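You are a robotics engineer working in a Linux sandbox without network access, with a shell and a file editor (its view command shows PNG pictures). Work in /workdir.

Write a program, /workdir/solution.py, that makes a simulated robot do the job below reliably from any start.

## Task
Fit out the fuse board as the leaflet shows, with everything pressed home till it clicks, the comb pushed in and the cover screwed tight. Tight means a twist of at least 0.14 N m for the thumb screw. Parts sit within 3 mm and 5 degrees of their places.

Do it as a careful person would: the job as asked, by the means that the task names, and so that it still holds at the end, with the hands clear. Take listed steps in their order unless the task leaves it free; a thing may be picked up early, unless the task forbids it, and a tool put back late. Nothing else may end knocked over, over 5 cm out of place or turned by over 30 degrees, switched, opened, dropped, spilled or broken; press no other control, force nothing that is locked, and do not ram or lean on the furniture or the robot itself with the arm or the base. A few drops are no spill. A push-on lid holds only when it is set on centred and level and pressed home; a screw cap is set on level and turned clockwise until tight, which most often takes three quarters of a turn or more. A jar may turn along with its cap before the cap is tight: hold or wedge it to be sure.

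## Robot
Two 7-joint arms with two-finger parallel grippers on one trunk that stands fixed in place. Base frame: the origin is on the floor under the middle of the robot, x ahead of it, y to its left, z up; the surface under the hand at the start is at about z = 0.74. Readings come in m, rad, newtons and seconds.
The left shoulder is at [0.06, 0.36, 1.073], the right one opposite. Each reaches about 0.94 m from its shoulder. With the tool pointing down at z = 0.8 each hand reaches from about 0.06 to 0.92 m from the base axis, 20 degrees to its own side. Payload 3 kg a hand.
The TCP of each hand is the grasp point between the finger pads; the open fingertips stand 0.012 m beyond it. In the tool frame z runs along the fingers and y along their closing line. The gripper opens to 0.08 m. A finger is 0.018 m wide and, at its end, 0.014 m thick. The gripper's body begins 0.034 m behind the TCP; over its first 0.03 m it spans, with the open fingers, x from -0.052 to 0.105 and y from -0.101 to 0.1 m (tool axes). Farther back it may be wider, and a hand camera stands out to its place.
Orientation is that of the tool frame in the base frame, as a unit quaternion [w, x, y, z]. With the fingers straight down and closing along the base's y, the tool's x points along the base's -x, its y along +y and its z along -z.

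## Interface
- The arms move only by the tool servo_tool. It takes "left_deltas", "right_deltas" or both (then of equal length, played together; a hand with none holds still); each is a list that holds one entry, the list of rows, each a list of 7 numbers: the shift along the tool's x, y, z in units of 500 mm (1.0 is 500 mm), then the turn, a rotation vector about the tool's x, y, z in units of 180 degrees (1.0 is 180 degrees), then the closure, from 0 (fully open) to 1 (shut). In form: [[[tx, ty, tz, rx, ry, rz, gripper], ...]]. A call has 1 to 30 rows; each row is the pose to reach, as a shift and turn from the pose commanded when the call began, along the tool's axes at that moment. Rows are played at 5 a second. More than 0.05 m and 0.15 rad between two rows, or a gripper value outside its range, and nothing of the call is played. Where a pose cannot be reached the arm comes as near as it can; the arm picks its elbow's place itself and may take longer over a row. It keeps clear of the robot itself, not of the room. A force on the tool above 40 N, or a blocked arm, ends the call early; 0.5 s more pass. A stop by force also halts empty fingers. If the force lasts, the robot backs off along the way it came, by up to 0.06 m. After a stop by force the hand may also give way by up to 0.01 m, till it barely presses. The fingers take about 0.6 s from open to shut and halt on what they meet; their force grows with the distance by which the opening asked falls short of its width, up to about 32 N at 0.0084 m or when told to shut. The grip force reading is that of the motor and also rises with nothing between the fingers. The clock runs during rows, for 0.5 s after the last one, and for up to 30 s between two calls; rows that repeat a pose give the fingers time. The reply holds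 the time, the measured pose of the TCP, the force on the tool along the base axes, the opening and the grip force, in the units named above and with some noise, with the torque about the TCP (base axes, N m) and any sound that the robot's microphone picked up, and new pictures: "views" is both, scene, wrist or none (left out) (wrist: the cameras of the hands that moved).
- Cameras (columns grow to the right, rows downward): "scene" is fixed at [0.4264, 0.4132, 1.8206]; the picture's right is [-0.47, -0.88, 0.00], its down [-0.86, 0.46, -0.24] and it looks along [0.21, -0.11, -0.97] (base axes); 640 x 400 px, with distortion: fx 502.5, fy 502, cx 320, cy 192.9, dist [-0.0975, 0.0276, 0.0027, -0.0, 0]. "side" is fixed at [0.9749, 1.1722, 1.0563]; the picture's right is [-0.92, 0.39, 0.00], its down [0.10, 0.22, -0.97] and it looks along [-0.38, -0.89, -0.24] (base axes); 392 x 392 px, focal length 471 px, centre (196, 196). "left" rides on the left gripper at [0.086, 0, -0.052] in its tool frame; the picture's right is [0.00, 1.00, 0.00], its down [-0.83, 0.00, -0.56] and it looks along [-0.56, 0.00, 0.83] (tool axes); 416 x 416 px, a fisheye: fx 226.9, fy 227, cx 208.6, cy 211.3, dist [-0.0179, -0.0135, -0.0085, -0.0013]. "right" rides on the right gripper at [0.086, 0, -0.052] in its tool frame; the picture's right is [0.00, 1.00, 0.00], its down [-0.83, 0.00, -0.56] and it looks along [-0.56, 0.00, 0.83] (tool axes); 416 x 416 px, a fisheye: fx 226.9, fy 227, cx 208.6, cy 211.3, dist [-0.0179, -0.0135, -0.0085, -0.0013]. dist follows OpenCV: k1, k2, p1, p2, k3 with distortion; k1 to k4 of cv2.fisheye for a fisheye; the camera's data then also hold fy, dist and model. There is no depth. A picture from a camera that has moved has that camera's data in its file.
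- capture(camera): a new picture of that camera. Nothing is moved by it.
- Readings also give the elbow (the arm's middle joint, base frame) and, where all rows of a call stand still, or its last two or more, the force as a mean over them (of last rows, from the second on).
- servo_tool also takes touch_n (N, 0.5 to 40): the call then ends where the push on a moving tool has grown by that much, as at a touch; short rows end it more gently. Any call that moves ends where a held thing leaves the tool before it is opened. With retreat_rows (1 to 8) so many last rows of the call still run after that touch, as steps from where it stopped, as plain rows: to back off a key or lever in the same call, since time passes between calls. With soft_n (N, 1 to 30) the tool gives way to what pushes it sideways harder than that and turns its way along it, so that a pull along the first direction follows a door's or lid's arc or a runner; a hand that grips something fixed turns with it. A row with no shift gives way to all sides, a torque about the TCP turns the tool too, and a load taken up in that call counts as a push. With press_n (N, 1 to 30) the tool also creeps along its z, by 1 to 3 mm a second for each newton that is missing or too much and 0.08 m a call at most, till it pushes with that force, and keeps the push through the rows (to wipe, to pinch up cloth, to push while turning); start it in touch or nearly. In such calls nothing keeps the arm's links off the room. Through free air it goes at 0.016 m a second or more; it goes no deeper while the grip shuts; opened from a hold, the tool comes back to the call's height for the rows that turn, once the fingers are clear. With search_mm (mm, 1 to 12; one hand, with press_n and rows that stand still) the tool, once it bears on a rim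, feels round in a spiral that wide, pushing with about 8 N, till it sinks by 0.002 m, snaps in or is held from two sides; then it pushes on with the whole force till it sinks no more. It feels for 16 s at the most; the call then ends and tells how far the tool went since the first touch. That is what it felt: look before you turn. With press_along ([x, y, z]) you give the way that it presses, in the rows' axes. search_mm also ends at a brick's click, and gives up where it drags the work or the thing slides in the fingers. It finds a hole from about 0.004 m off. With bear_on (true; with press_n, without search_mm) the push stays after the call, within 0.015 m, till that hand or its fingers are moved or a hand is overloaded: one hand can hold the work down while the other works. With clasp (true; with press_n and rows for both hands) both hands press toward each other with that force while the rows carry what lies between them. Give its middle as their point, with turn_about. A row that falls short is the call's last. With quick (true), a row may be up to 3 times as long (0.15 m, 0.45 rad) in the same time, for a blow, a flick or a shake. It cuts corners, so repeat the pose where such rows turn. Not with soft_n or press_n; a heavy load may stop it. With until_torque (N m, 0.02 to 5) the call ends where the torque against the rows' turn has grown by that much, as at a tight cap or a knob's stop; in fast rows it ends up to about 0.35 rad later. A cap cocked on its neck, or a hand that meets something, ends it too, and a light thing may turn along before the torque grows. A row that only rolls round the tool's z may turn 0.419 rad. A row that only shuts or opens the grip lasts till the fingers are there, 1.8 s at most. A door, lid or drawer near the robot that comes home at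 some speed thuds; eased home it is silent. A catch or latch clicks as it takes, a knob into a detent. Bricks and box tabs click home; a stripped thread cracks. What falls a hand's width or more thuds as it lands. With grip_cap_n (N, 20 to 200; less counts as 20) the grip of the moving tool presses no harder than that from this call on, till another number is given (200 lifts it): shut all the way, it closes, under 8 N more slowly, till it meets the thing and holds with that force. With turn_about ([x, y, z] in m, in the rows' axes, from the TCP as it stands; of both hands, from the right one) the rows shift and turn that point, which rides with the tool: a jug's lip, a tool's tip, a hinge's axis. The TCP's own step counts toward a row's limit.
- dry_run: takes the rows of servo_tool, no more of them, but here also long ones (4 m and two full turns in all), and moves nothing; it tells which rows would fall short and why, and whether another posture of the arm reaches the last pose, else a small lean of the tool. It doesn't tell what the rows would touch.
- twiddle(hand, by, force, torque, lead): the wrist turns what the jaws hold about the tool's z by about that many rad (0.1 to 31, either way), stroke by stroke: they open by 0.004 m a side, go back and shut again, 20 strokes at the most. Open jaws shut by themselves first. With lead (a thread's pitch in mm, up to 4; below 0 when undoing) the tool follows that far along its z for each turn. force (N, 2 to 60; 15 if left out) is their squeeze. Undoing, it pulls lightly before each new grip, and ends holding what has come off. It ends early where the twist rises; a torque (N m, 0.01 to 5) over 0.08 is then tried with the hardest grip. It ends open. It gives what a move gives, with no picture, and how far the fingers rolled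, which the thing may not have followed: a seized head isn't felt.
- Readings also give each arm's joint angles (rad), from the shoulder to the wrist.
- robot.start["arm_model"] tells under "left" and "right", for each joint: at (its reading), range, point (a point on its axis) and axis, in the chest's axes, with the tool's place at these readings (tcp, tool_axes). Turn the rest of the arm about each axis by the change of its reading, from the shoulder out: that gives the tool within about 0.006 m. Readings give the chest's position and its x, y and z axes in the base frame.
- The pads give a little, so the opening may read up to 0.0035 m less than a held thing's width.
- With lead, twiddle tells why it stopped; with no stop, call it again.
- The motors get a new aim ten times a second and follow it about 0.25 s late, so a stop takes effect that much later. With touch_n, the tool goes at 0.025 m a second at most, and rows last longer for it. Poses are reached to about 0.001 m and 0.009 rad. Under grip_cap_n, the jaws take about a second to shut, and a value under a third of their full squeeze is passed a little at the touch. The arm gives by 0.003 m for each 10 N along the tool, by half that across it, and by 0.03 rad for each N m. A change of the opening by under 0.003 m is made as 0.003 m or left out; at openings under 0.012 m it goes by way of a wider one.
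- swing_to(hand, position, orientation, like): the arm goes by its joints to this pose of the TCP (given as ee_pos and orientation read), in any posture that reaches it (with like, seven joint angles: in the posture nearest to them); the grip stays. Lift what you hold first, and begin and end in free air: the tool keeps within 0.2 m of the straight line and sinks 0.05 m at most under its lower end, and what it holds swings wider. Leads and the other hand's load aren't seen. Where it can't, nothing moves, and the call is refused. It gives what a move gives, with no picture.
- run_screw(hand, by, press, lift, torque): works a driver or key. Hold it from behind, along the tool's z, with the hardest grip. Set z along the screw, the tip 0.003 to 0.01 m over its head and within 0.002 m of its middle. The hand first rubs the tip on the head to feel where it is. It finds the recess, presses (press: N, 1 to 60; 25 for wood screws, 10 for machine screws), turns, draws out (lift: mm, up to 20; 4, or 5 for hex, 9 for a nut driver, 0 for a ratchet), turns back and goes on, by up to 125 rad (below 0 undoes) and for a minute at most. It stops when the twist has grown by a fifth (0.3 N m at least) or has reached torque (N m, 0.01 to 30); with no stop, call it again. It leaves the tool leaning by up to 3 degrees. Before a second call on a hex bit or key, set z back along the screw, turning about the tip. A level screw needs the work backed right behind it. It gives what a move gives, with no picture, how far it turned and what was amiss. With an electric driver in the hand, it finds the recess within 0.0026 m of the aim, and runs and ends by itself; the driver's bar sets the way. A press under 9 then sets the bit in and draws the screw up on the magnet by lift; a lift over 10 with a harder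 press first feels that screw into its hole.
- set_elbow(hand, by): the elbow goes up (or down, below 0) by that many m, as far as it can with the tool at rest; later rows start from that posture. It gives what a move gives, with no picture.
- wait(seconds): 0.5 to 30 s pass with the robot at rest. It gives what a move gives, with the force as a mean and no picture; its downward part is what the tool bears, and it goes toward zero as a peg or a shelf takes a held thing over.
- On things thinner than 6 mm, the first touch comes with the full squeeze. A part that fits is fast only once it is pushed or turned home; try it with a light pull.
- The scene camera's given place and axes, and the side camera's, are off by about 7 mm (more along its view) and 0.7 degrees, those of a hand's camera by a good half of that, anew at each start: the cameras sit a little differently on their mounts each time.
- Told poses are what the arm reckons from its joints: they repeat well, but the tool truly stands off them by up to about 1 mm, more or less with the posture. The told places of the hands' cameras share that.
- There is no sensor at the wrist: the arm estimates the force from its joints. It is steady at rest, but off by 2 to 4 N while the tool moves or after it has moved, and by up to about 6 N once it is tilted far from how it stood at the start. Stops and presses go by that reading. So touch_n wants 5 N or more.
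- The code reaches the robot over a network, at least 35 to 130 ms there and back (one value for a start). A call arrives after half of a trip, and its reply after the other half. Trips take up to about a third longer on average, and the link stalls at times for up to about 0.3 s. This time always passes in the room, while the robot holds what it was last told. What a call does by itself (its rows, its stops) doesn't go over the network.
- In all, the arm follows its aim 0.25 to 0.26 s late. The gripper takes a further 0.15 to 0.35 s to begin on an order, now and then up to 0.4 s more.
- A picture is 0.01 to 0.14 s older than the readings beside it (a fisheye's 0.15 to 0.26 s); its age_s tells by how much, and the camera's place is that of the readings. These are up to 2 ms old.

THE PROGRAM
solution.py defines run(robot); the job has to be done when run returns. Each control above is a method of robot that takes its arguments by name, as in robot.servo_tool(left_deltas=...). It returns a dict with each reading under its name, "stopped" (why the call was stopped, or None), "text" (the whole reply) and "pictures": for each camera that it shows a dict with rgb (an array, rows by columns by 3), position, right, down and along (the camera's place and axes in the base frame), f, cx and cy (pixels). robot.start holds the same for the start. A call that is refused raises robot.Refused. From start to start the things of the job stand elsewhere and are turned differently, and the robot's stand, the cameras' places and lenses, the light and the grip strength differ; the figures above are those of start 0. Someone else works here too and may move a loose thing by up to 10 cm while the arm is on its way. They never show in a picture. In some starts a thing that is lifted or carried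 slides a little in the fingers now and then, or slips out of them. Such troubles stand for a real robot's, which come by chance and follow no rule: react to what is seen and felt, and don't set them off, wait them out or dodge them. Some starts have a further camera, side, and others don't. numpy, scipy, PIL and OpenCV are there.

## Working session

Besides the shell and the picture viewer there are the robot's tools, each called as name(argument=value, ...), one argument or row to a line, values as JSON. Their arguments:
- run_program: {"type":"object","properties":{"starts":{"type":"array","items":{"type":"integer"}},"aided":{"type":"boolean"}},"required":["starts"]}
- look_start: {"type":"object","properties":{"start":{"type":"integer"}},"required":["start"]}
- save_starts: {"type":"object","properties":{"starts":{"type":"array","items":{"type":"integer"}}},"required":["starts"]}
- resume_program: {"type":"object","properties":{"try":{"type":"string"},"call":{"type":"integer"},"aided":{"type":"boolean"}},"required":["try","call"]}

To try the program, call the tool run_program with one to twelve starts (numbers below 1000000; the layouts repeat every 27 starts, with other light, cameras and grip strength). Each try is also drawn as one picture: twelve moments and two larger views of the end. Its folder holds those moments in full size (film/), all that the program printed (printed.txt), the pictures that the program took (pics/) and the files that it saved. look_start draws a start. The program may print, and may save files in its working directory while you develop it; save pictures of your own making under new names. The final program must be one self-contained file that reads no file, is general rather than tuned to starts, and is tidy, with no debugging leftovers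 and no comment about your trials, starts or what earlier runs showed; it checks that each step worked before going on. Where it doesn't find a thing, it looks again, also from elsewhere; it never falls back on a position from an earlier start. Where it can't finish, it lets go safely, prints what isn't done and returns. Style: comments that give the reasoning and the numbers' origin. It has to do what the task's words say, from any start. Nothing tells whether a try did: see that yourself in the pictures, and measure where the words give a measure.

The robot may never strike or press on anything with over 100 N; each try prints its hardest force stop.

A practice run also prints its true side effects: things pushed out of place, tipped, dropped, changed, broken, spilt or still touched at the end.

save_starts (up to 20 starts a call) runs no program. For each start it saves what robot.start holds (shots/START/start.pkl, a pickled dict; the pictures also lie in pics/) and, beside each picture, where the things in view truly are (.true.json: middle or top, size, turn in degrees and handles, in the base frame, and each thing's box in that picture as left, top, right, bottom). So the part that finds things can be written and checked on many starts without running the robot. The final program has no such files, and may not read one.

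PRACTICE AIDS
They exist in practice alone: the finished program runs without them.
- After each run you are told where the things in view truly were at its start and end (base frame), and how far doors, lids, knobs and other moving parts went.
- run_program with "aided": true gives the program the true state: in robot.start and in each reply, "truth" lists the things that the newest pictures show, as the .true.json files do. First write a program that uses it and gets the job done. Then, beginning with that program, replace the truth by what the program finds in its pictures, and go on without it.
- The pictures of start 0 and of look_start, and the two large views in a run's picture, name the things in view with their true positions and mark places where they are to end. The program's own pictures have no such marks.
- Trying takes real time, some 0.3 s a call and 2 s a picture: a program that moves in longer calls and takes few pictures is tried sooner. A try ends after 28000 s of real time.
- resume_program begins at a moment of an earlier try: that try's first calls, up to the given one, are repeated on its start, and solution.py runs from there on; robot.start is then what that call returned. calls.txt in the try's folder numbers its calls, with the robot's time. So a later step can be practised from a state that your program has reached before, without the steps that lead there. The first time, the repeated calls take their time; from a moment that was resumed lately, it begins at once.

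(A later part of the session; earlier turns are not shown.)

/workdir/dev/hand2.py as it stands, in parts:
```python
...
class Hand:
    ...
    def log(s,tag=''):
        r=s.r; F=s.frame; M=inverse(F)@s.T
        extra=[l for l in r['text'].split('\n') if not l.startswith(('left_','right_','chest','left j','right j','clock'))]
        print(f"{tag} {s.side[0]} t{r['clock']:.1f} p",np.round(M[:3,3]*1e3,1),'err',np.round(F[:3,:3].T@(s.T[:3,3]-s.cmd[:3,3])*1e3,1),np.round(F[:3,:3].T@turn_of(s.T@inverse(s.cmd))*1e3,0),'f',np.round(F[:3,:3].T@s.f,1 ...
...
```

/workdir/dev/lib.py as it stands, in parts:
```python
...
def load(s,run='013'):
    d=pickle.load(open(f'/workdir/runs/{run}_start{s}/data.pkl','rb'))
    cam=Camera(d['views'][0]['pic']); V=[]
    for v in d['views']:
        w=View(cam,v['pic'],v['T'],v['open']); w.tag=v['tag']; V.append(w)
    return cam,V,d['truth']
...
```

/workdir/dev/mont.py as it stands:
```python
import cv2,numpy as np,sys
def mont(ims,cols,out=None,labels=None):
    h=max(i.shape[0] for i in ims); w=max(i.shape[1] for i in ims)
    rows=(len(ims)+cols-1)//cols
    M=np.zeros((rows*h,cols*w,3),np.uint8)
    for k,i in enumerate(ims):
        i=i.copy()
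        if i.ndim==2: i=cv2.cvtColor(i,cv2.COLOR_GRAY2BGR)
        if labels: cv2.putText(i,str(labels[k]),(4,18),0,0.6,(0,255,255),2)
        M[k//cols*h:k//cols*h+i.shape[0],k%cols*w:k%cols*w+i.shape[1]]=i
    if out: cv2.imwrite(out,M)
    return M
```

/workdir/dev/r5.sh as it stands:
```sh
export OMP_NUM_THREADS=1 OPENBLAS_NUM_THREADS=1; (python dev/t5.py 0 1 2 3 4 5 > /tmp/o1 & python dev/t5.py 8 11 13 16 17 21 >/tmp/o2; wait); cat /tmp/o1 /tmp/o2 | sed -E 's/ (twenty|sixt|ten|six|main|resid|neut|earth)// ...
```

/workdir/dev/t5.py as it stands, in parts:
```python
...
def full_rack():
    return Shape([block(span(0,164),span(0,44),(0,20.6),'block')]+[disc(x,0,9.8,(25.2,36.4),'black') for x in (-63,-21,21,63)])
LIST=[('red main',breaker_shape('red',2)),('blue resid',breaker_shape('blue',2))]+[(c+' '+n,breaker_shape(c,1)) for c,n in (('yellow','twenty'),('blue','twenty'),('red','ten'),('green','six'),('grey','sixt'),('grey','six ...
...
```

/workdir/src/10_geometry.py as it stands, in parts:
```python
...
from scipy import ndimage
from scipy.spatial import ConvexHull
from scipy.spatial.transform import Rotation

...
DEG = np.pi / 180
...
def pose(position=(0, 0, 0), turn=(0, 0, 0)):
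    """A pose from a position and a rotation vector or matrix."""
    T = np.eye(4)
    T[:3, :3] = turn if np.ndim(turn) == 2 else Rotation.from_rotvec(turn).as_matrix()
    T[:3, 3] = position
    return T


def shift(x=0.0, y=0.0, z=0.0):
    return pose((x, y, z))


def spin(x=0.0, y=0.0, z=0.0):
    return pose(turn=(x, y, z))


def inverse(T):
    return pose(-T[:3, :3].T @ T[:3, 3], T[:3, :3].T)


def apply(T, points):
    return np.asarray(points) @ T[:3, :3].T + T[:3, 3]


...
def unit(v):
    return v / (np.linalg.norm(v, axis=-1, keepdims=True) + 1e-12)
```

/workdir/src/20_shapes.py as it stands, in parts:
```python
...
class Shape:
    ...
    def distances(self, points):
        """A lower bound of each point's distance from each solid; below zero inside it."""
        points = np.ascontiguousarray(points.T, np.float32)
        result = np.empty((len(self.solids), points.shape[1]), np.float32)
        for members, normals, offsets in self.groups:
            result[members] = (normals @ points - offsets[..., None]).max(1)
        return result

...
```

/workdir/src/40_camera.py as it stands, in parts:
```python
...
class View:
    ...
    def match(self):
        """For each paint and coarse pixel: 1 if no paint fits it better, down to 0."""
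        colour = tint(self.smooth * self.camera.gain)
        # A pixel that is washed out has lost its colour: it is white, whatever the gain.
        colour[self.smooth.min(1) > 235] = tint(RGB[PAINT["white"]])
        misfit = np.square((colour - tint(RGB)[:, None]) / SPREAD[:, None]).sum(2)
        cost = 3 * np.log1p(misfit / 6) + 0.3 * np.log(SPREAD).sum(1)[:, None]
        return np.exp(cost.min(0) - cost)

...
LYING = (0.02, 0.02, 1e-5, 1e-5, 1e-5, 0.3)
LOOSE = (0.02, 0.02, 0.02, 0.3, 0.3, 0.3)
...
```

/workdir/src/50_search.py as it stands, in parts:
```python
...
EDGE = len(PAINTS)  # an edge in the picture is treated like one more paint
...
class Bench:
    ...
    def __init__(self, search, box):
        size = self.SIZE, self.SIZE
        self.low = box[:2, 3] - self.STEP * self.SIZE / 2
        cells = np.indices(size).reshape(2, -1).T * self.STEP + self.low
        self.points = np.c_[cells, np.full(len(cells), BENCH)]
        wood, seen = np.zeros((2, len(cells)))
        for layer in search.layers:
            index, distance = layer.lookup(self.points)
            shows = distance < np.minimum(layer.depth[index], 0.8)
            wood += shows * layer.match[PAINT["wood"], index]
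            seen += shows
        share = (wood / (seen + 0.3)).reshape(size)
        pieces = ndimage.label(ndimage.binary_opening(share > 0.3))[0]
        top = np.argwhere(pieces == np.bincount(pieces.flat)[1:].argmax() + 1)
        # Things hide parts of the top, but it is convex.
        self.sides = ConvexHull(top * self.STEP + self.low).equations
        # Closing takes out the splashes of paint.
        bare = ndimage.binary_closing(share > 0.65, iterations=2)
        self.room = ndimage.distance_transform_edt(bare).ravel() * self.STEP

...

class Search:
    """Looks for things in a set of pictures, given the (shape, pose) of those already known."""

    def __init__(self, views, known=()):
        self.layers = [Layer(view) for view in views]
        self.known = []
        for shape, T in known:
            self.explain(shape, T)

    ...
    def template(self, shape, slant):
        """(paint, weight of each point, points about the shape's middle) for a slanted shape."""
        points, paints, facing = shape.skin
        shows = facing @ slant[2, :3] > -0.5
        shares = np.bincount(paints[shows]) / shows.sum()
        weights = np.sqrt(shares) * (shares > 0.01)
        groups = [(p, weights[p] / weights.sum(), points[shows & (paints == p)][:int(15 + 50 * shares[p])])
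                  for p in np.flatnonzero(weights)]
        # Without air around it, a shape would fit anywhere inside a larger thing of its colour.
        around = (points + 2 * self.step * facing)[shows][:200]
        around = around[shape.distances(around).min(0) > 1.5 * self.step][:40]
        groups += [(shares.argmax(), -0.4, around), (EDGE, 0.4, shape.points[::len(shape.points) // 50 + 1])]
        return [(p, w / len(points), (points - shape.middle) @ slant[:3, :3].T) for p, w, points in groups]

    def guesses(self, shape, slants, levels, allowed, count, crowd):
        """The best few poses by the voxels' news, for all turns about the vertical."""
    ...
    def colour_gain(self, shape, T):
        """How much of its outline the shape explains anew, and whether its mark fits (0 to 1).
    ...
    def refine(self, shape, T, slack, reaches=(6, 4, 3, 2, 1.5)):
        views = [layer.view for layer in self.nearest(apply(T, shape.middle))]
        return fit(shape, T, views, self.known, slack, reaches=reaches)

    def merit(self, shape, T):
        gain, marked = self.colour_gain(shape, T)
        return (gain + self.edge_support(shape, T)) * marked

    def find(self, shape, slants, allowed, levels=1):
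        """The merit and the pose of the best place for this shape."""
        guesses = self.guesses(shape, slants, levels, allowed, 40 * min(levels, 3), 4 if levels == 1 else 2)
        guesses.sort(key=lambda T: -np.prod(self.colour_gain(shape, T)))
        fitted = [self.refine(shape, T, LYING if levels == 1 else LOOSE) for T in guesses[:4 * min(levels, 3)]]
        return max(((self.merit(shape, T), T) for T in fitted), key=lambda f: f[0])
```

View /tmp/a.png

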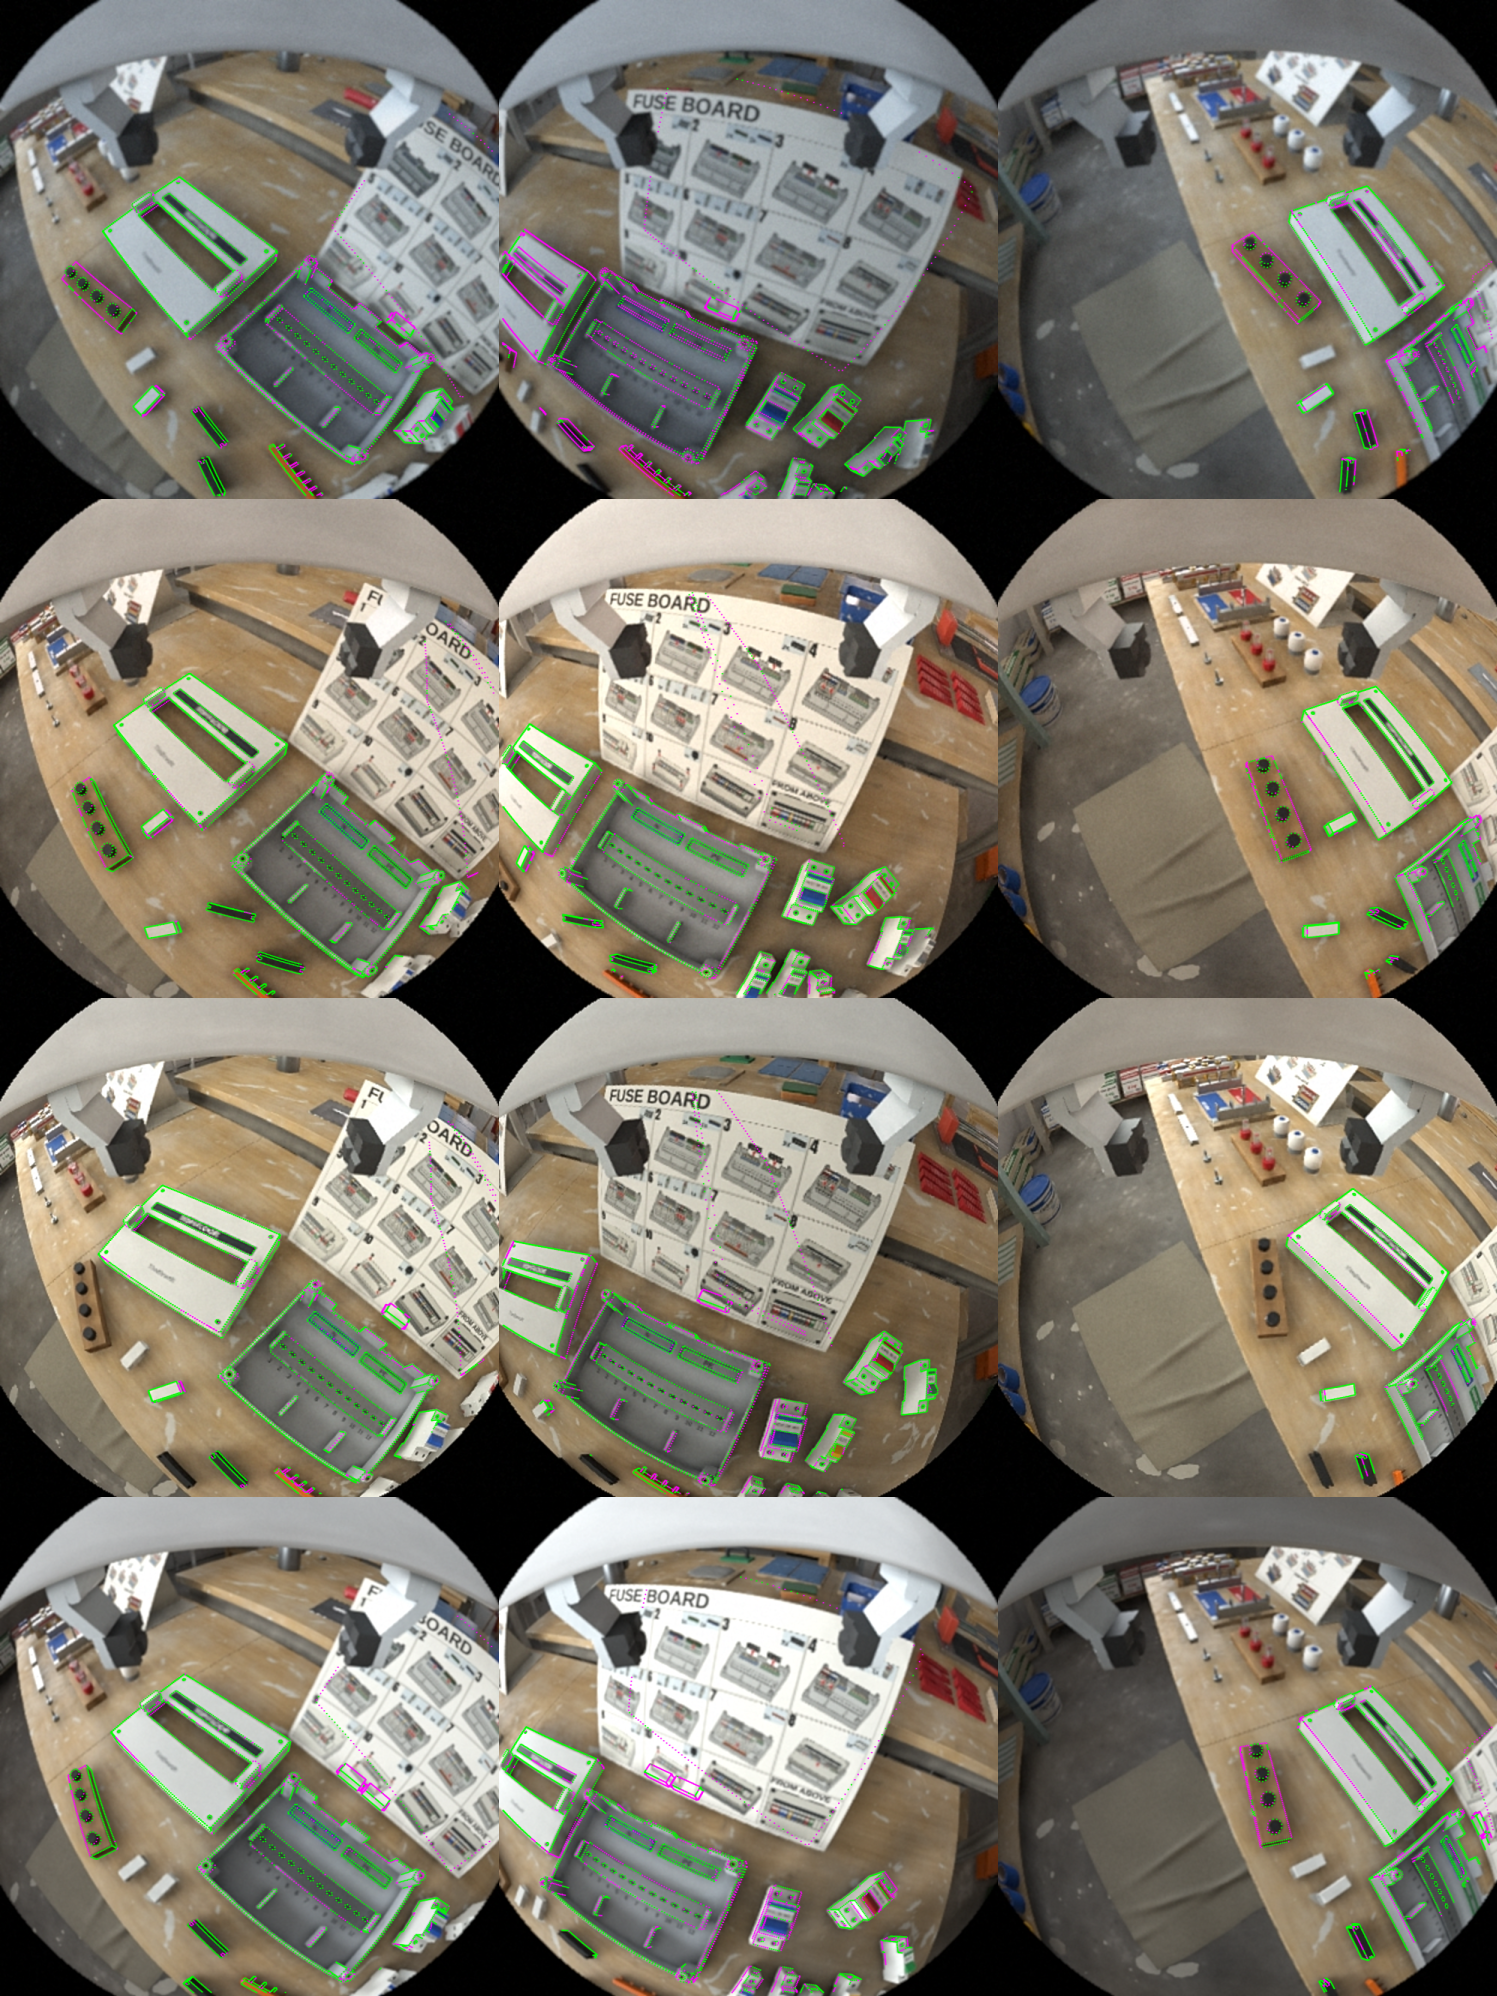

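```bash
cd /workdir; python - <<'E'
s=open('src/50_search.py').read()
a=s.index('        share = (wood / (seen'); b=s.index('class Search:')
s=s[:a]+'''        share = wood / (seen + 0.3)
        # Things hide parts of the top, so its outline is the rectangle with the most wood in it.
        votes = (share - 0.3) * (seen > 0)
        _, self.frame, self.halves = max((self.rectangle(votes, shift(*box[:3, 3]) @ spin(z=yaw))
                                          for yaw in np.arange(90) * DEG), key=lambda r: r[0])
        # Closing takes out the splashes of paint.
        bare = ndimage.binary_closing(share.reshape(size) > 0.6, iterations=2)
        self.room = ndimage.distance_transform_edt(bare).ravel() * self.STEP

    def rectangle(self, votes, frame):
        """Moves one side after the other to where the rectangle holds the most votes."""
        places = apply(inverse(frame), self.points)[:, :2]
        limits = np.array([[0.15, 0.15], [0.15, 0.15]])
        for _, axis, end in itertools.product(range(3), (0, 1), (0, 1)):
            limits[end, axis] = 1
            within = ((-places < limits[0]) & (places < limits[1])).all(1)
            outward = places[within, axis] * (2 * end - 1)
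            order = outward.argsort()
            sums = votes[within][order].cumsum()
            limits[end, axis] = outward[order][sums.argmax()]
        return sums.max(), frame @ shift(*(limits[1] - limits[0]) / 2), limits.mean(0)

    def margin(self, points):
        """How far inside the bench's edge each point is."""
        offsets = (points[..., :2] - self.frame[:2, 3]) @ self.frame[:2, :2]
        return (self.halves - abs(offsets)).min(-1)


'''+s[b:]
s=s.replace('''        around = (points + 2 * self.step * facing)[shows][:200]
        around = around[shape.distances(around).min(0) > 1.5 * self.step][:40]
        groups += [(shares.argmax(), -0.4, around), (EDGE, 0.4, shape.points[::len(shape.points) // 50 + 1])]''','''        around = shape.points + 2.5 * self.step * unit((shape.points - shape.middle) / (shape.high - shape.low) ** shape.flat)
        around = around[shape.distances(around).min(0) > self.step]
        groups += [(shares.argmax(), -0.6, around[::len(around) // 50 + 1]),
                   (EDGE, 0.4, shape.points[::len(shape.points) // 50 + 1])]''').replace(" / (shape.high - shape.low) ** shape.flat","")
s=s.replace('''    def merit(self''','''    def polish(self, shape, T, axes):
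        """Shifts and turns the shape in ever smaller steps for as long as its colours fit better."""
        best = np.prod(self.colour_gain(shape, T))
        for size in shape.radius * np.array([0.16, 0.08, 0.04, 0.02]):
            for axis, sign in itertools.product(axes * 2, (-1, 1)):
                change = np.eye(6)[axis] * sign * size
                for _ in range(4):
                    middle = shift(*apply(T, shape.middle))
                    moved = middle @ pose(change[:3], change[3:] / shape.radius) @ inverse(middle) @ T
                    gain = np.prod(self.colour_gain(shape, moved))
                    if gain <= best:
                        break
                    best, T = gain, moved
        return T

    def merit(self''')
a=s.index('        fitted = [self.refine')
s=s[:a]+'''        slack, axes = (LYING, [0, 1, 5]) if levels == 1 else (LOOSE, [0, 1, 2, 3, 4, 5])
        fitted = [self.refine(shape, T, slack) for T in guesses[:4 * min(levels, 3)]]
        found = [(self.merit(shape, T), T) for T in fitted]
        if max(f[0] for f in found) < 1:
            fitted = [self.refine(shape, self.polish(shape, T, axes), slack) for T in guesses[:2]]
            found += [(self.merit(shape, T), T) for T in fitted]
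        return max(found, key=lambda f: f[0])
'''
open('src/50_search.py','w').write(s)
s=open('src/10_geometry.py').read()
s=s.replace('from scipy.spatial import ConvexHull\n','')
open('src/10_geometry.py','w').write(s)
s=open('src/40_camera.py').read()
s=s.replace('''        cost = 3 * np.log1p(misfit / 6) + 0.3 * np.log(SPREAD).sum(1)[:, None]
        return np.exp(cost.min(0) - cost)''','''        cost = 3 * np.log1p(misfit / 6) + 0.3 * np.log(SPREAD / SPREAD[0]).sum(1)[:, None]
        # A colour that is far from every paint, like the floor's, fits none.
        return np.exp(np.minimum(cost.min(0), 2.2) - cost)''')
open('src/40_camera.py','w').write(s)
s=open('dev/t5.py').read()
s=s.replace("for x in (-63,-21,21,63)])","for x in (-63,-21,21,63)],mark='black')")
open('dev/t5.py','w').write(s)
E
sh dev/r5.sh; python -c "
import sys,cv2; sys.path.insert(0,'dev')
from mont import mont
mont([cv2.imread(f'/tmp/b{s}.png') for s in (0,1,2,3,4,5,8,11,13,16,17,21)],4,'/tmp/a.png')"
```

```text
0: box 1.19 3.0 t2 -> 0.0 | leaflet 1.45 None t4 | cover 1.42 0.7 t5 t6
    | rack 0.65 None | red 1.33 0.8 | blue 1.33 0.4 | yellow 1.12 0.1 | blue 1.39 0.6 | red 1.08 1.0 | green 1.29 0.3 | grey 1.31 0.3 | grey 0.89 0.6 | blue 0.90 0.5 | green 1.17 0.5 | comb 1.24 0.9 | cable 1.41 0.2 | cable 1.28 0.4 | blank 1.30 0.4 | blank 1.16 76.8 t17
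1: box 1.29 3.1 t1 -> 0.1 | leaflet 1.44 None t4 | cover 1.51 1.5 t5 t6
    | rack 0.84 None | red 1.11 0.9 | blue 1.42 0.4 | yellow 0.98 0.6 | blue 1.33 0.6 | red 1.09 0.3 | green 1.41 0.6 | grey 1.32 0.3 | grey 1.28 0.6 | blue 1.02 1.1 | green 0.89 0.2 | comb 1.34 0.4 | cable 1.50 0.6 | cable 1.35 0.4 | blank 1.33 0.3 | blank 1.25 137.5 t16
2: box 0.88 2.8 t4 -> 0.1 | leaflet 1.52 None t6 | cover 1.39 1.0 t7 t8
    | rack 0.55 None | red 1.11 1.1 | blue 1.25 1.0 | yellow 0.92 1.0 | blue 1.41 0.4 | red 0.99 1.1 | green 1.39 1.4 | grey 1.07 0.9 | grey 1.03 0.8 | blue 0.96 1.0 | green 0.63 1.0 | comb 1.25 0.6 | cable 1.52 0.6 | cable 1.47 0.6 | blank 1.40 36.5 | blank 1.34 0.7 t19
3: box 1.01 1.9 t2 -> 0.1 | leaflet 1.36 None t4 | cover 1.30 1.3 t5 t6
    | rack 0.61 None | red 0.94 0.4 | blue 1.27 0.4 | yellow 0.94 0.4 | blue 1.35 0.4 | red 0.98 0.5 | green 1.15 0.6 | grey 1.19 0.4 | grey 1.18 0.4 | blue 0.74 1.0 | green 0.24 0.9 | comb 1.30 0.6 | cable 1.43 0.5 | cable 1.20 0.9 | blank 1.28 1.4 | blank 1.18 62.3 t17
4: box 1.25 5.5 t1 -> 0.0 | leaflet 1.48 None t4 | cover 1.45 0.4 t5 t6
    | rack 0.77 None | red 1.07 2.5 | blue 1.33 1.6 | yellow 1.19 0.4 | blue 1.40 1.8 | red 1.09 0.4 | green 1.34 1.0 | grey 1.24 0.8 | grey 0.98 2.3 | blue 1.14 0.8 | green 0.70 0.3 | comb 1.15 1.3 | cable 1.61 0.6 | cable 1.51 0.3 | blank 1.42 164.4 | blank 1.30 0.9 t16
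5: box 1.33 5.7 t2 -> 0.0 | leaflet 1.36 None t4 | cover 1.40 2.2 t5 t6
    | rack 0.69 None | red 1.16 2.3 | blue 1.33 2.0 | yellow 1.07 2.1 | blue 1.48 1.8 | red 1.12 1.8 | green 1.39 2.4 | grey 1.23 1.8 | grey 1.18 1.8 | blue 1.12 2.0 | green 0.63 1.8 | comb 1.37 1.8 | cable 1.24 2.1 | cable 0.88 487.0 | blank 1.19 75.3 | blank 1.17 2.5 t15
8: box 1.01 2.2 t4 -> 0.0 | leaflet 1.19 None t6 | cover 1.33 1.0 t7 t8
    | rack 0.52 None | red 1.06 1.3 | blue 1.31 0.7 | yellow 1.01 0.6 | blue 1.30 1.1 | red 1.00 0.6 | green 1.24 1.0 | grey 1.15 0.5 | grey 0.98 1.4 | blue 0.93 1.3 | green 0.71 1.0 | comb 1.36 0.6 | cable 1.47 0.9 | cable 1.28 1.1 | blank 1.22 0.8 | blank 1.08 64.5 t20
11: box 1.21 2.3 t2 -> 0.0 | leaflet 1.51 None t4 | cover 1.45 1.6 t5 t6
    | rack 0.52 None | red 1.14 1.3 | blue 1.40 2.3 | yellow 0.95 1.2 | blue 1.45 1.4 | red 1.01 1.2 | green 1.41 1.2 | grey 1.16 1.2 | grey 0.98 1.4 | blue 0.97 1.7 | green 1.03 1.7 | comb 1.30 1.4 | cable 1.54 1.3 | cable 1.28 1.6 | blank 1.19 2.5 | blank 1.11 55.0 t17
13: box 1.28 5.8 t2 -> 0.3 | leaflet 1.39 None t4 | cover 1.40 0.6 t5 t6
    | rack 0.64 None | red 1.24 1.0 | blue 1.27 1.2 | yellow 1.21 0.4 | blue 1.26 1.1 | red 1.15 0.5 | green 1.25 0.5 | grey 1.30 0.6 | grey 0.98 0.7 | blue 1.23 0.8 | green 1.20 0.5 | comb 1.41 1.0 | cable 1.50 0.4 | cable 1.40 0.3 | blank 1.24 0.9 | blank 1.12 73.9 t17
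16: box 1.09 7.7 t4 -> 0.1 | leaflet 1.44 None t6 | cover 1.43 0.6 t7 t8
    | rack 0.75 None | red 1.08 0.6 | blue 1.47 0.4 | yellow 0.99 0.5 | blue 1.36 0.6 | red 1.17 0.9 | green 1.27 0.7 | grey 1.08 0.7 | grey 1.05 0.9 | blue 0.90 0.8 | green 0.32 3.6 | comb 1.35 0.8 | cable 1.62 0.4 | cable 1.46 0.8 | blank 1.25 72.0 | blank 1.22 0.7 t19
17: box 1.25 3.3 t2 -> 0.0 | leaflet 1.57 None t4 | cover 1.43 1.2 t5 t6
    | rack 0.77 None | red 1.16 1.4 | blue 1.42 0.9 | yellow 1.06 0.4 | blue 1.43 0.7 | red 1.16 0.7 | green 1.41 1.0 | grey 1.44 0.3 | grey 1.12 0.9 | blue 1.13 1.3 | green 0.34 0.6 | comb 1.26 0.8 | cable 1.58 0.6 | cable 1.53 0.9 | blank 1.34 1.9 | blank 1.28 66.6 t16
21: box 1.09 4.4 t2 -> 0.0 | leaflet 1.49 None t4 | cover 1.51 1.3 t5 t6
    | rack 0.61 None | red 1.18 0.8 | blue 1.43 0.9 | yellow 1.03 1.3 | blue 1.35 0.9 | red 1.14 1.2 | green 1.51 0.8 | grey 1.28 1.1 | grey 1.28 1.4 | blue 1.10 1.5 | green 0.63 0.8 | comb 1.24 0.9 | cable 1.48 1.0 | cable 1.37 1.6 | blank 1.28 2.1 | blank 1.15 137.3 t16
```

View /tmp/a.png

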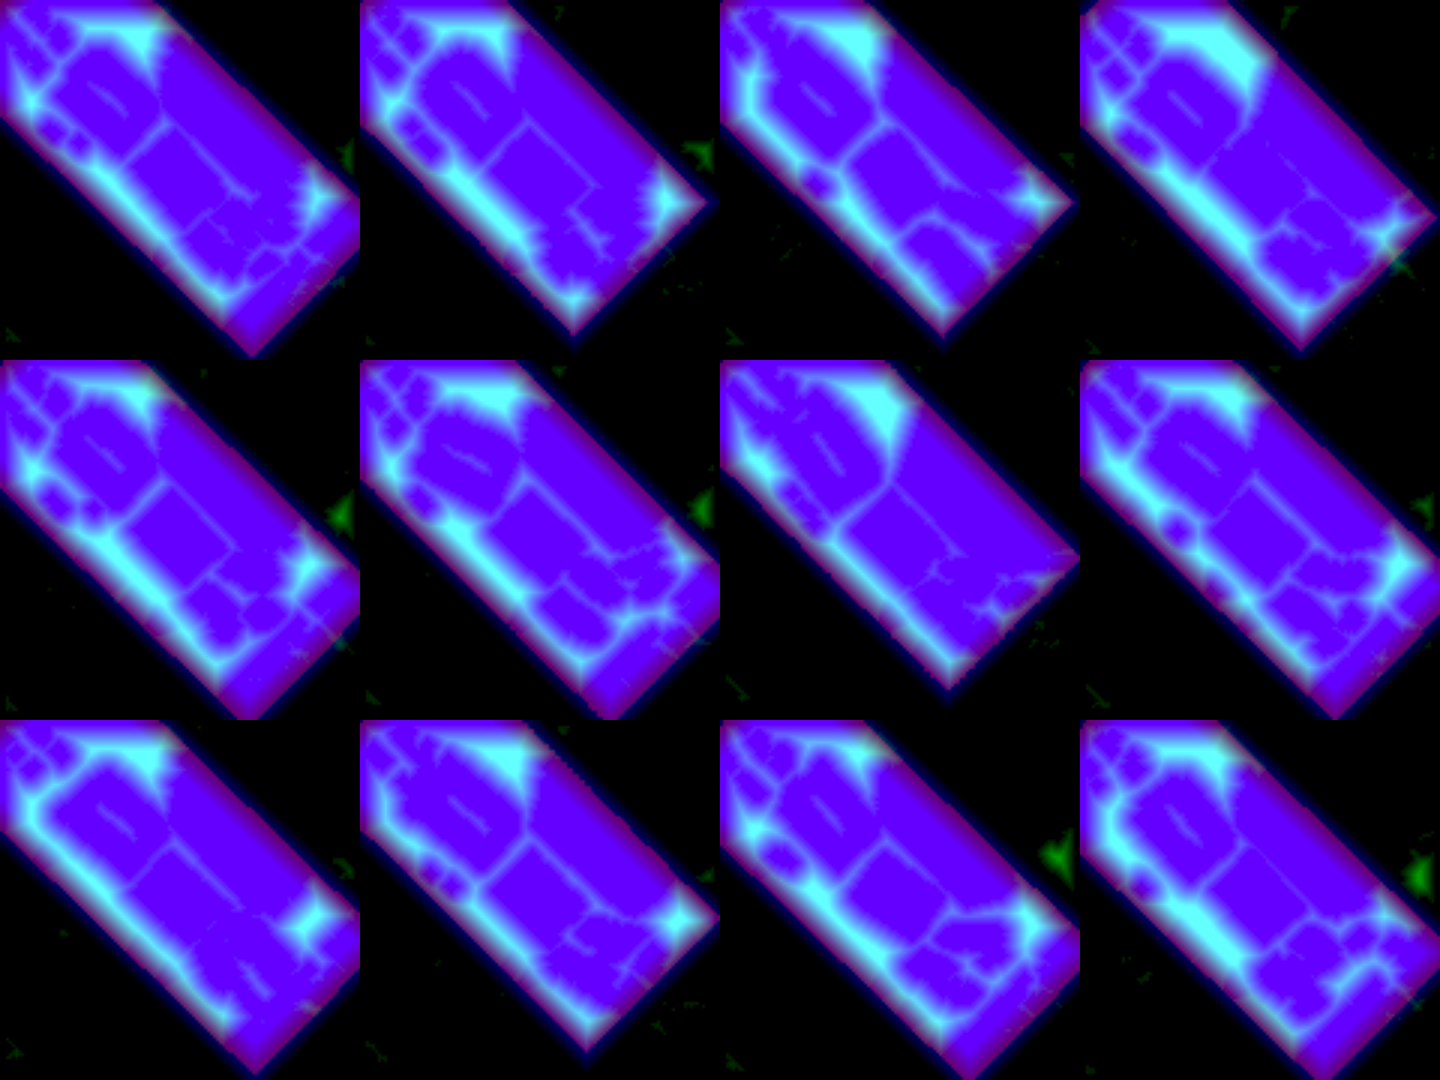

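```bash
cd /workdir; python - <<'E'
import pickle,numpy as np
np.set_printoptions(precision=3,suppress=True,linewidth=200)
for s in (0,7):
    d=pickle.load(open(f'shots/{s}/start.pkl','rb'))
    print([k for k in d]); print(d['arm_model']['left']); print(d['chest position'],d['chest axes'],d['left_ee_pos'],d['right_ee_pos'])
print(d['arm_model']['right'])
for s in range(0,40,2):
    d=pickle.load(open(f'shots/{s}/start.pkl','rb')); print(s,d['left_ee_pos'],d['right_ee_pos'],d['left_joint angles'],d['chest position'])
d=pickle.load(open('runs/013_start0/data.pkl','rb'))
for v in d['views']: print(v['T'][:3,3],v['q'])
E
```

```text
['stopped', 'text', 'clock', 'left_ee_pos', 'left_orientation', 'left_force', 'left_ft_torque', 'left_opening', 'left_finger_force', 'left_joint angles', 'left_elbow', 'right_ee_pos', 'right_orientation', 'right_force', 'right_ft_torque', 'right_opening', 'right_finger_force', 'right_joint angles', 'right_elbow', 'chest position', 'chest axes', 'pictures', 'arm_model']
{'at': [-0.33824, -0.2597, 0.02496, 2.45166, 0.00803, 0.94946, -0.31922], 'range': [[-2.86234, 2.86234], [-1.72788, 1.72788], [-2.86234, 2.86234], [0.10472, 3.03687], [-2.86234, 2.86234], [-0.57596, 3.12414], [-3.64774, 2.07694]], 'point': [[0.06, 0.36, 0.0], [0.06, 0.36, 0.0], [-0.0166, 0.3331, 0.3054], [0.0593, 0.3576, 0.3266], [0.4016, 0.4699, 0.1702], [0.4016, 0.4699, 0.1702], [0.4852, 0.4974, 0.0632]], 'axis': [[0.0, 0.0, -1.0], [-0.3319, 0.9433, 0.0], [0.2423, 0.0852, -0.9664], [-0.309, 0.951, 0.0064], [-0.7723, -0.2548, 0.582], [-0.3134, 0.9496, -0.0001], [-0.0003, 0.0, 1.0]], 'slides': [False, False, False, False, False, False, False], 'tcp': [0.4853, 0.4974, -0.0368], 'tool_axes': [[-1.0, 0.0005, -0.0003], [0.0005, 1.0, 0.0], [0.0003, 0.0, -1.0]]}
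[0.0, 0.0, 1.0728] [[1.0, 0.0, 0.0], [0.0, 1.0, 0.0], [0.0, 0.0, 1.0]] [0.4852, 0.4973, 1.0362] [0.6361, -0.0251, 1.0152]
['stopped', 'text', 'clock', 'left_ee_pos', 'left_orientation', 'left_force', 'left_ft_torque', 'left_opening', 'left_finger_force', 'left_joint angles', 'left_elbow', 'right_ee_pos', 'right_orientation', 'right_force', 'right_ft_torque', 'right_opening', 'right_finger_force', 'right_joint angles', 'right_elbow', 'chest position', 'chest axes', 'pictures', 'arm_model']
{'at': [-0.37821, -0.29618, 0.02042, 2.6234, 0.00873, 0.81524, -0.36547], 'range': [[-2.86234, 2.86234], [-1.72788, 1.72788], [-2.86234, 2.86234], [0.10472, 3.03687], [-2.86234, 2.86234], [-0.57596, 3.12414], [-3.64774, 2.07694]], 'point': [[0.06, 0.36, 0.0], [0.06, 0.36, 0.0], [-0.0257, 0.3259, 0.3022], [0.0482, 0.3535, 0.3263], [0.3623, 0.4725, 0.1228], [0.3623, 0.4725, 0.1228], [0.4445, 0.5039, 0.0157]], 'axis': [[0.0, 0.0, -1.0], [-0.3693, 0.9293, 0.0], [0.2712, 0.1078, -0.9565], [-0.351, 0.9364, 0.006], [-0.6795, -0.2591, 0.6864], [-0.3566, 0.9342, -0.0004], [0.0008, 0.0007, 1.0]], 'slides': [False, False, False, False, False, False, False], 'tcp': [0.4444, 0.5038, -0.0843], 'tool_axes': [[-1.0, 0.0008, 0.0008], [0.0008, 1.0, -0.0007], [-0.0008, -0.0007, -1.0]]}
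[0.0, 0.0, 1.073] [[1.0, 0.0, 0.0], [0.0, 1.0, 0.0], [0.0, 0.0, 1.0]] [0.4445, 0.5036, 0.9887] [0.4845, 0.0177, 1.0307]
{'at': [0.65415, 0.1014, 0.07453, 2.04989, -0.0089, 0.99065, 0.73304], 'range': [[-2.86234, 2.86234], [-1.72788, 1.72788], [-2.86234, 2.86234], [0.10472, 3.03687], [-2.86234, 2.86234], [-0.57596, 3.12414], [-3.64774, 2.07694]], 'point': [[0.06, -0.36, 0.0], [0.06, -0.36, 0.0], [0.0854, -0.3405, 0.3144], [0.1466, -0.2859, 0.3061], [0.4194, -0.0412, 0.1646], [0.4194, -0.0412, 0.1646], [0.4847, 0.0177, 0.0576]], 'axis': [[0.0, 0.0, 1.0], [-0.6085, 0.7936, 0.0], [0.0803, 0.0616, 0.9949], [-0.6655, 0.7463, 0.0075], [0.6215, 0.5597, -0.5481], [-0.6692, 0.7431, 0.0001], [0.0, 0.0001, -1.0]], 'slides': [False, False, False, False, False, False, False], 'tcp': [0.4847, 0.0177, -0.0424], 'tool_axes': [[-1.0, -0.0001, 0.0], [-0.0001, 1.0, 0.0001], [0.0, 0.0001, -1.0]]}
0 [0.4852, 0.4973, 1.0362] [0.6361, -0.0251, 1.0152] [-0.339, -0.26, 0.024, 2.452, 0.009, 0.949, -0.319] [0.0, 0.0, 1.0728]
2 [0.4133, 0.5292, 1.0126] [0.4079, 0.0359, 1.0511] [-0.492, -0.4, 0.045, 2.648, 0.023, 0.895, -0.463] [0.0, 0.0001, 1.073]
4 [0.4598, 0.4771, 1.04] [0.4841, 0.0318, 1.0269] [-0.318, -0.36, 0.031, 2.536, 0.014, 0.965, -0.297] [0.0001, 0.0001, 1.0731]
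6 [0.4046, 0.4065, 1.0183] [0.5518, -0.0325, 0.9937] [-0.182, -0.565, 0.047, 2.763, 0.031, 0.944, -0.159] [-0.0001, 0.0001, 1.0732]
8 [0.4667, 0.4726, 0.9923] [0.4843, 0.0343, 1.0738] [-0.286, -0.267, 0.016, 2.585, 0.005, 0.824, -0.276] [0.0001, -0.0001, 1.073]
10 [0.4119, 0.3824, 1.0182] [0.5296, 0.0022, 0.9932] [-0.112, -0.548, 0.049, 2.751, 0.031, 0.937, -0.089] [-0.0, 0.0002, 1.0731]
12 [0.4451, 0.4298, 1.0378] [0.5501, 0.0221, 1.0636] [-0.225, -0.44, 0.045, 2.613, 0.023, 0.97, -0.197] [0.0, -0.0001, 1.0729]
14 [0.4262, 0.4641, 0.9954] [0.6032, 0.0152, 1.0712] [-0.298, -0.407, 0.021, 2.704, 0.012, 0.845, -0.286] [-0.0, -0.0, 1.0731]
16 [0.4485, 0.421, 0.9938] [0.553, -0.0135, 1.0495] [-0.188, -0.361, 0.035, 2.669, 0.016, 0.834, -0.168] [-0.0, 0.0001, 1.073]
18 [0.4774, 0.4578, 1.0608] [0.6532, 0.0024, 0.9843] [-0.229, -0.346, -0.002, 2.466, 0.0, 1.023, -0.232] [-0.0, 0.0002, 1.073]
20 [0.4697, 0.5079, 0.9997] [0.4835, 0.0392, 1.0406] [-0.356, -0.239, 0.01, 2.534, 0.003, 0.846, -0.349] [0.0, 0.0001, 1.0729]
22 [0.3699, 0.3824, 1.017] [0.4843, 0.0321, 0.9965] [-0.134, -0.71, 0.066, 2.862, 0.051, 0.988, -0.113] [-0.0, 0.0, 1.073]
24 [0.3963, 0.4536, 1.024] [0.4849, -0.0237, 1.0368] [-0.304, -0.569, 0.033, 2.749, 0.021, 0.963, -0.29] [0.0001, 0.0001, 1.073]
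26 [0.4223, 0.5545, 1.085] [0.5255, -0.0373, 1.0656] [-0.52, -0.428, 0.026, 2.473, 0.01, 1.096, -0.504] [0.0, 0.0001, 1.073]
28 [0.3941, 0.4932, 1.0315] [0.4848, 0.0144, 1.0128] [-0.403, -0.543, 0.024, 2.71, 0.016, 0.974, -0.391] [0.0001, -0.0, 1.0732]
30 [0.4306, 0.5162, 1.0277] [0.4828, 0.0475, 1.0185] [-0.426, -0.389, 0.026, 2.597, 0.014, 0.935, -0.407] [-0.0002, 0.0001, 1.0729]
32 [0.3888, 0.4585, 1.0078] [0.4836, 0.0371, 1.0406] [-0.316, -0.564, 0.026, 2.793, 0.019, 0.915, -0.305] [0.0001, 0.0, 1.073]
34 [0.4577, 0.5089, 1.0329] [0.4829, 0.0464, 1.0312] [-0.38, -0.325, 0.023, 2.524, 0.009, 0.942, -0.365] [0.0, -0.0001, 1.0731]
36 [0.3977, 0.3994, 1.0596] [0.5677, -0.0131, 1.0408] [-0.145, -0.649, 0.026, 2.71, 0.021, 1.082, -0.131] [-0.0001, -0.0001, 1.073]
38 [0.4387, 0.5167, 1.0759] [0.4836, 0.0388, 1.0288] [-0.424, -0.424, 0.03, 2.496, 0.014, 1.07, -0.403] [-0.0, -0.0001, 1.073]
[0.45  0.586 1.08 ] [-0.478 -0.297 -0.044  2.367 -0.014  1.075  0.012]
[0.709 0.622 1.08 ] [-0.389  0.483  0.009  1.37  -0.005  1.288  0.003]
[0.76  0.359 1.08 ] [-0.117  0.487  0.154  1.367 -0.073  1.292  0.042]
[0.51 0.36 1.08] [-0.197 -0.305  0.183  2.372  0.065  1.068 -0.051]
[0.449 0.135 1.08 ] [ 0.089 -0.328  0.408  2.37   0.141  1.08  -0.108]
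[ 0.284 -0.03   1.079] [ 0.38  -0.372  0.62   2.367  0.237  1.094 -0.188]
[ 0.555 -0.134  1.08 ] [ 0.387  0.539  0.538  1.361 -0.274  1.316  0.143]
[0.708 0.098 1.08 ] [ 0.08   0.513  0.407  1.368 -0.206  1.302  0.112]
[0.682 0.244 0.91 ] [-0.173  0.475  0.386  1.888 -0.239  0.82  -0.536]
[0.676 0.252 0.87 ] [ 0.059  0.496  0.12   1.932 -0.086  0.716  0.75 ]
[0.675 0.252 0.871] [-0.407  0.595  0.621  1.911 -0.483  0.787 -1.787]
[0.663 0.267 0.87 ] [-0.333  0.668  0.473  1.703  0.024  1.141 -0.792]
[0.662 0.267 0.871] [ 0.143  0.412  0.021  2.128 -0.857  0.445  0.045]
[0.643 0.29  0.87 ] [ 0.038  0.572  0.178  1.765 -0.386  1.196 -0.457]
[0.695 0.229 0.871] [-0.281  0.545  0.469  2.04   0.016  0.354 -0.787]
[0.858 0.47  0.87 ] [-0.206  1.225  0.188  0.634 -0.187  1.292 -0.962]
[0.838 0.571 0.87 ] [-0.325  1.244  0.176  0.595 -0.173  1.307 -1.094]
[0.738 0.488 0.871] [-0.407  0.684  0.26   1.628 -0.22   0.855 -0.929]
[0.634 0.426 0.871] [-0.412  0.396  0.298  2.119 -0.194  0.648 -0.852]
[0.529 0.364 0.87 ] [-0.387  0.147  0.365  2.506 -0.113  0.499 -0.798]
[0.404 0.312 0.87 ] [-0.258 -0.171  0.447  2.894  0.18   0.407 -0.853]
[0.465 0.206 0.87 ] [-0.213  0.066  0.564  2.621 -0.087  0.466 -0.445]
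[0.394 0.12  0.87 ] [-0.066  0.005  0.689  2.693 -0.017  0.443 -0.234]
[0.523 0.123 0.87 ] [-0.131  0.304  0.583  2.325 -0.309  0.585 -0.18 ]
[0.452 0.052 0.871] [-0.002  0.255  0.642  2.398 -0.297  0.557  0.009]
```

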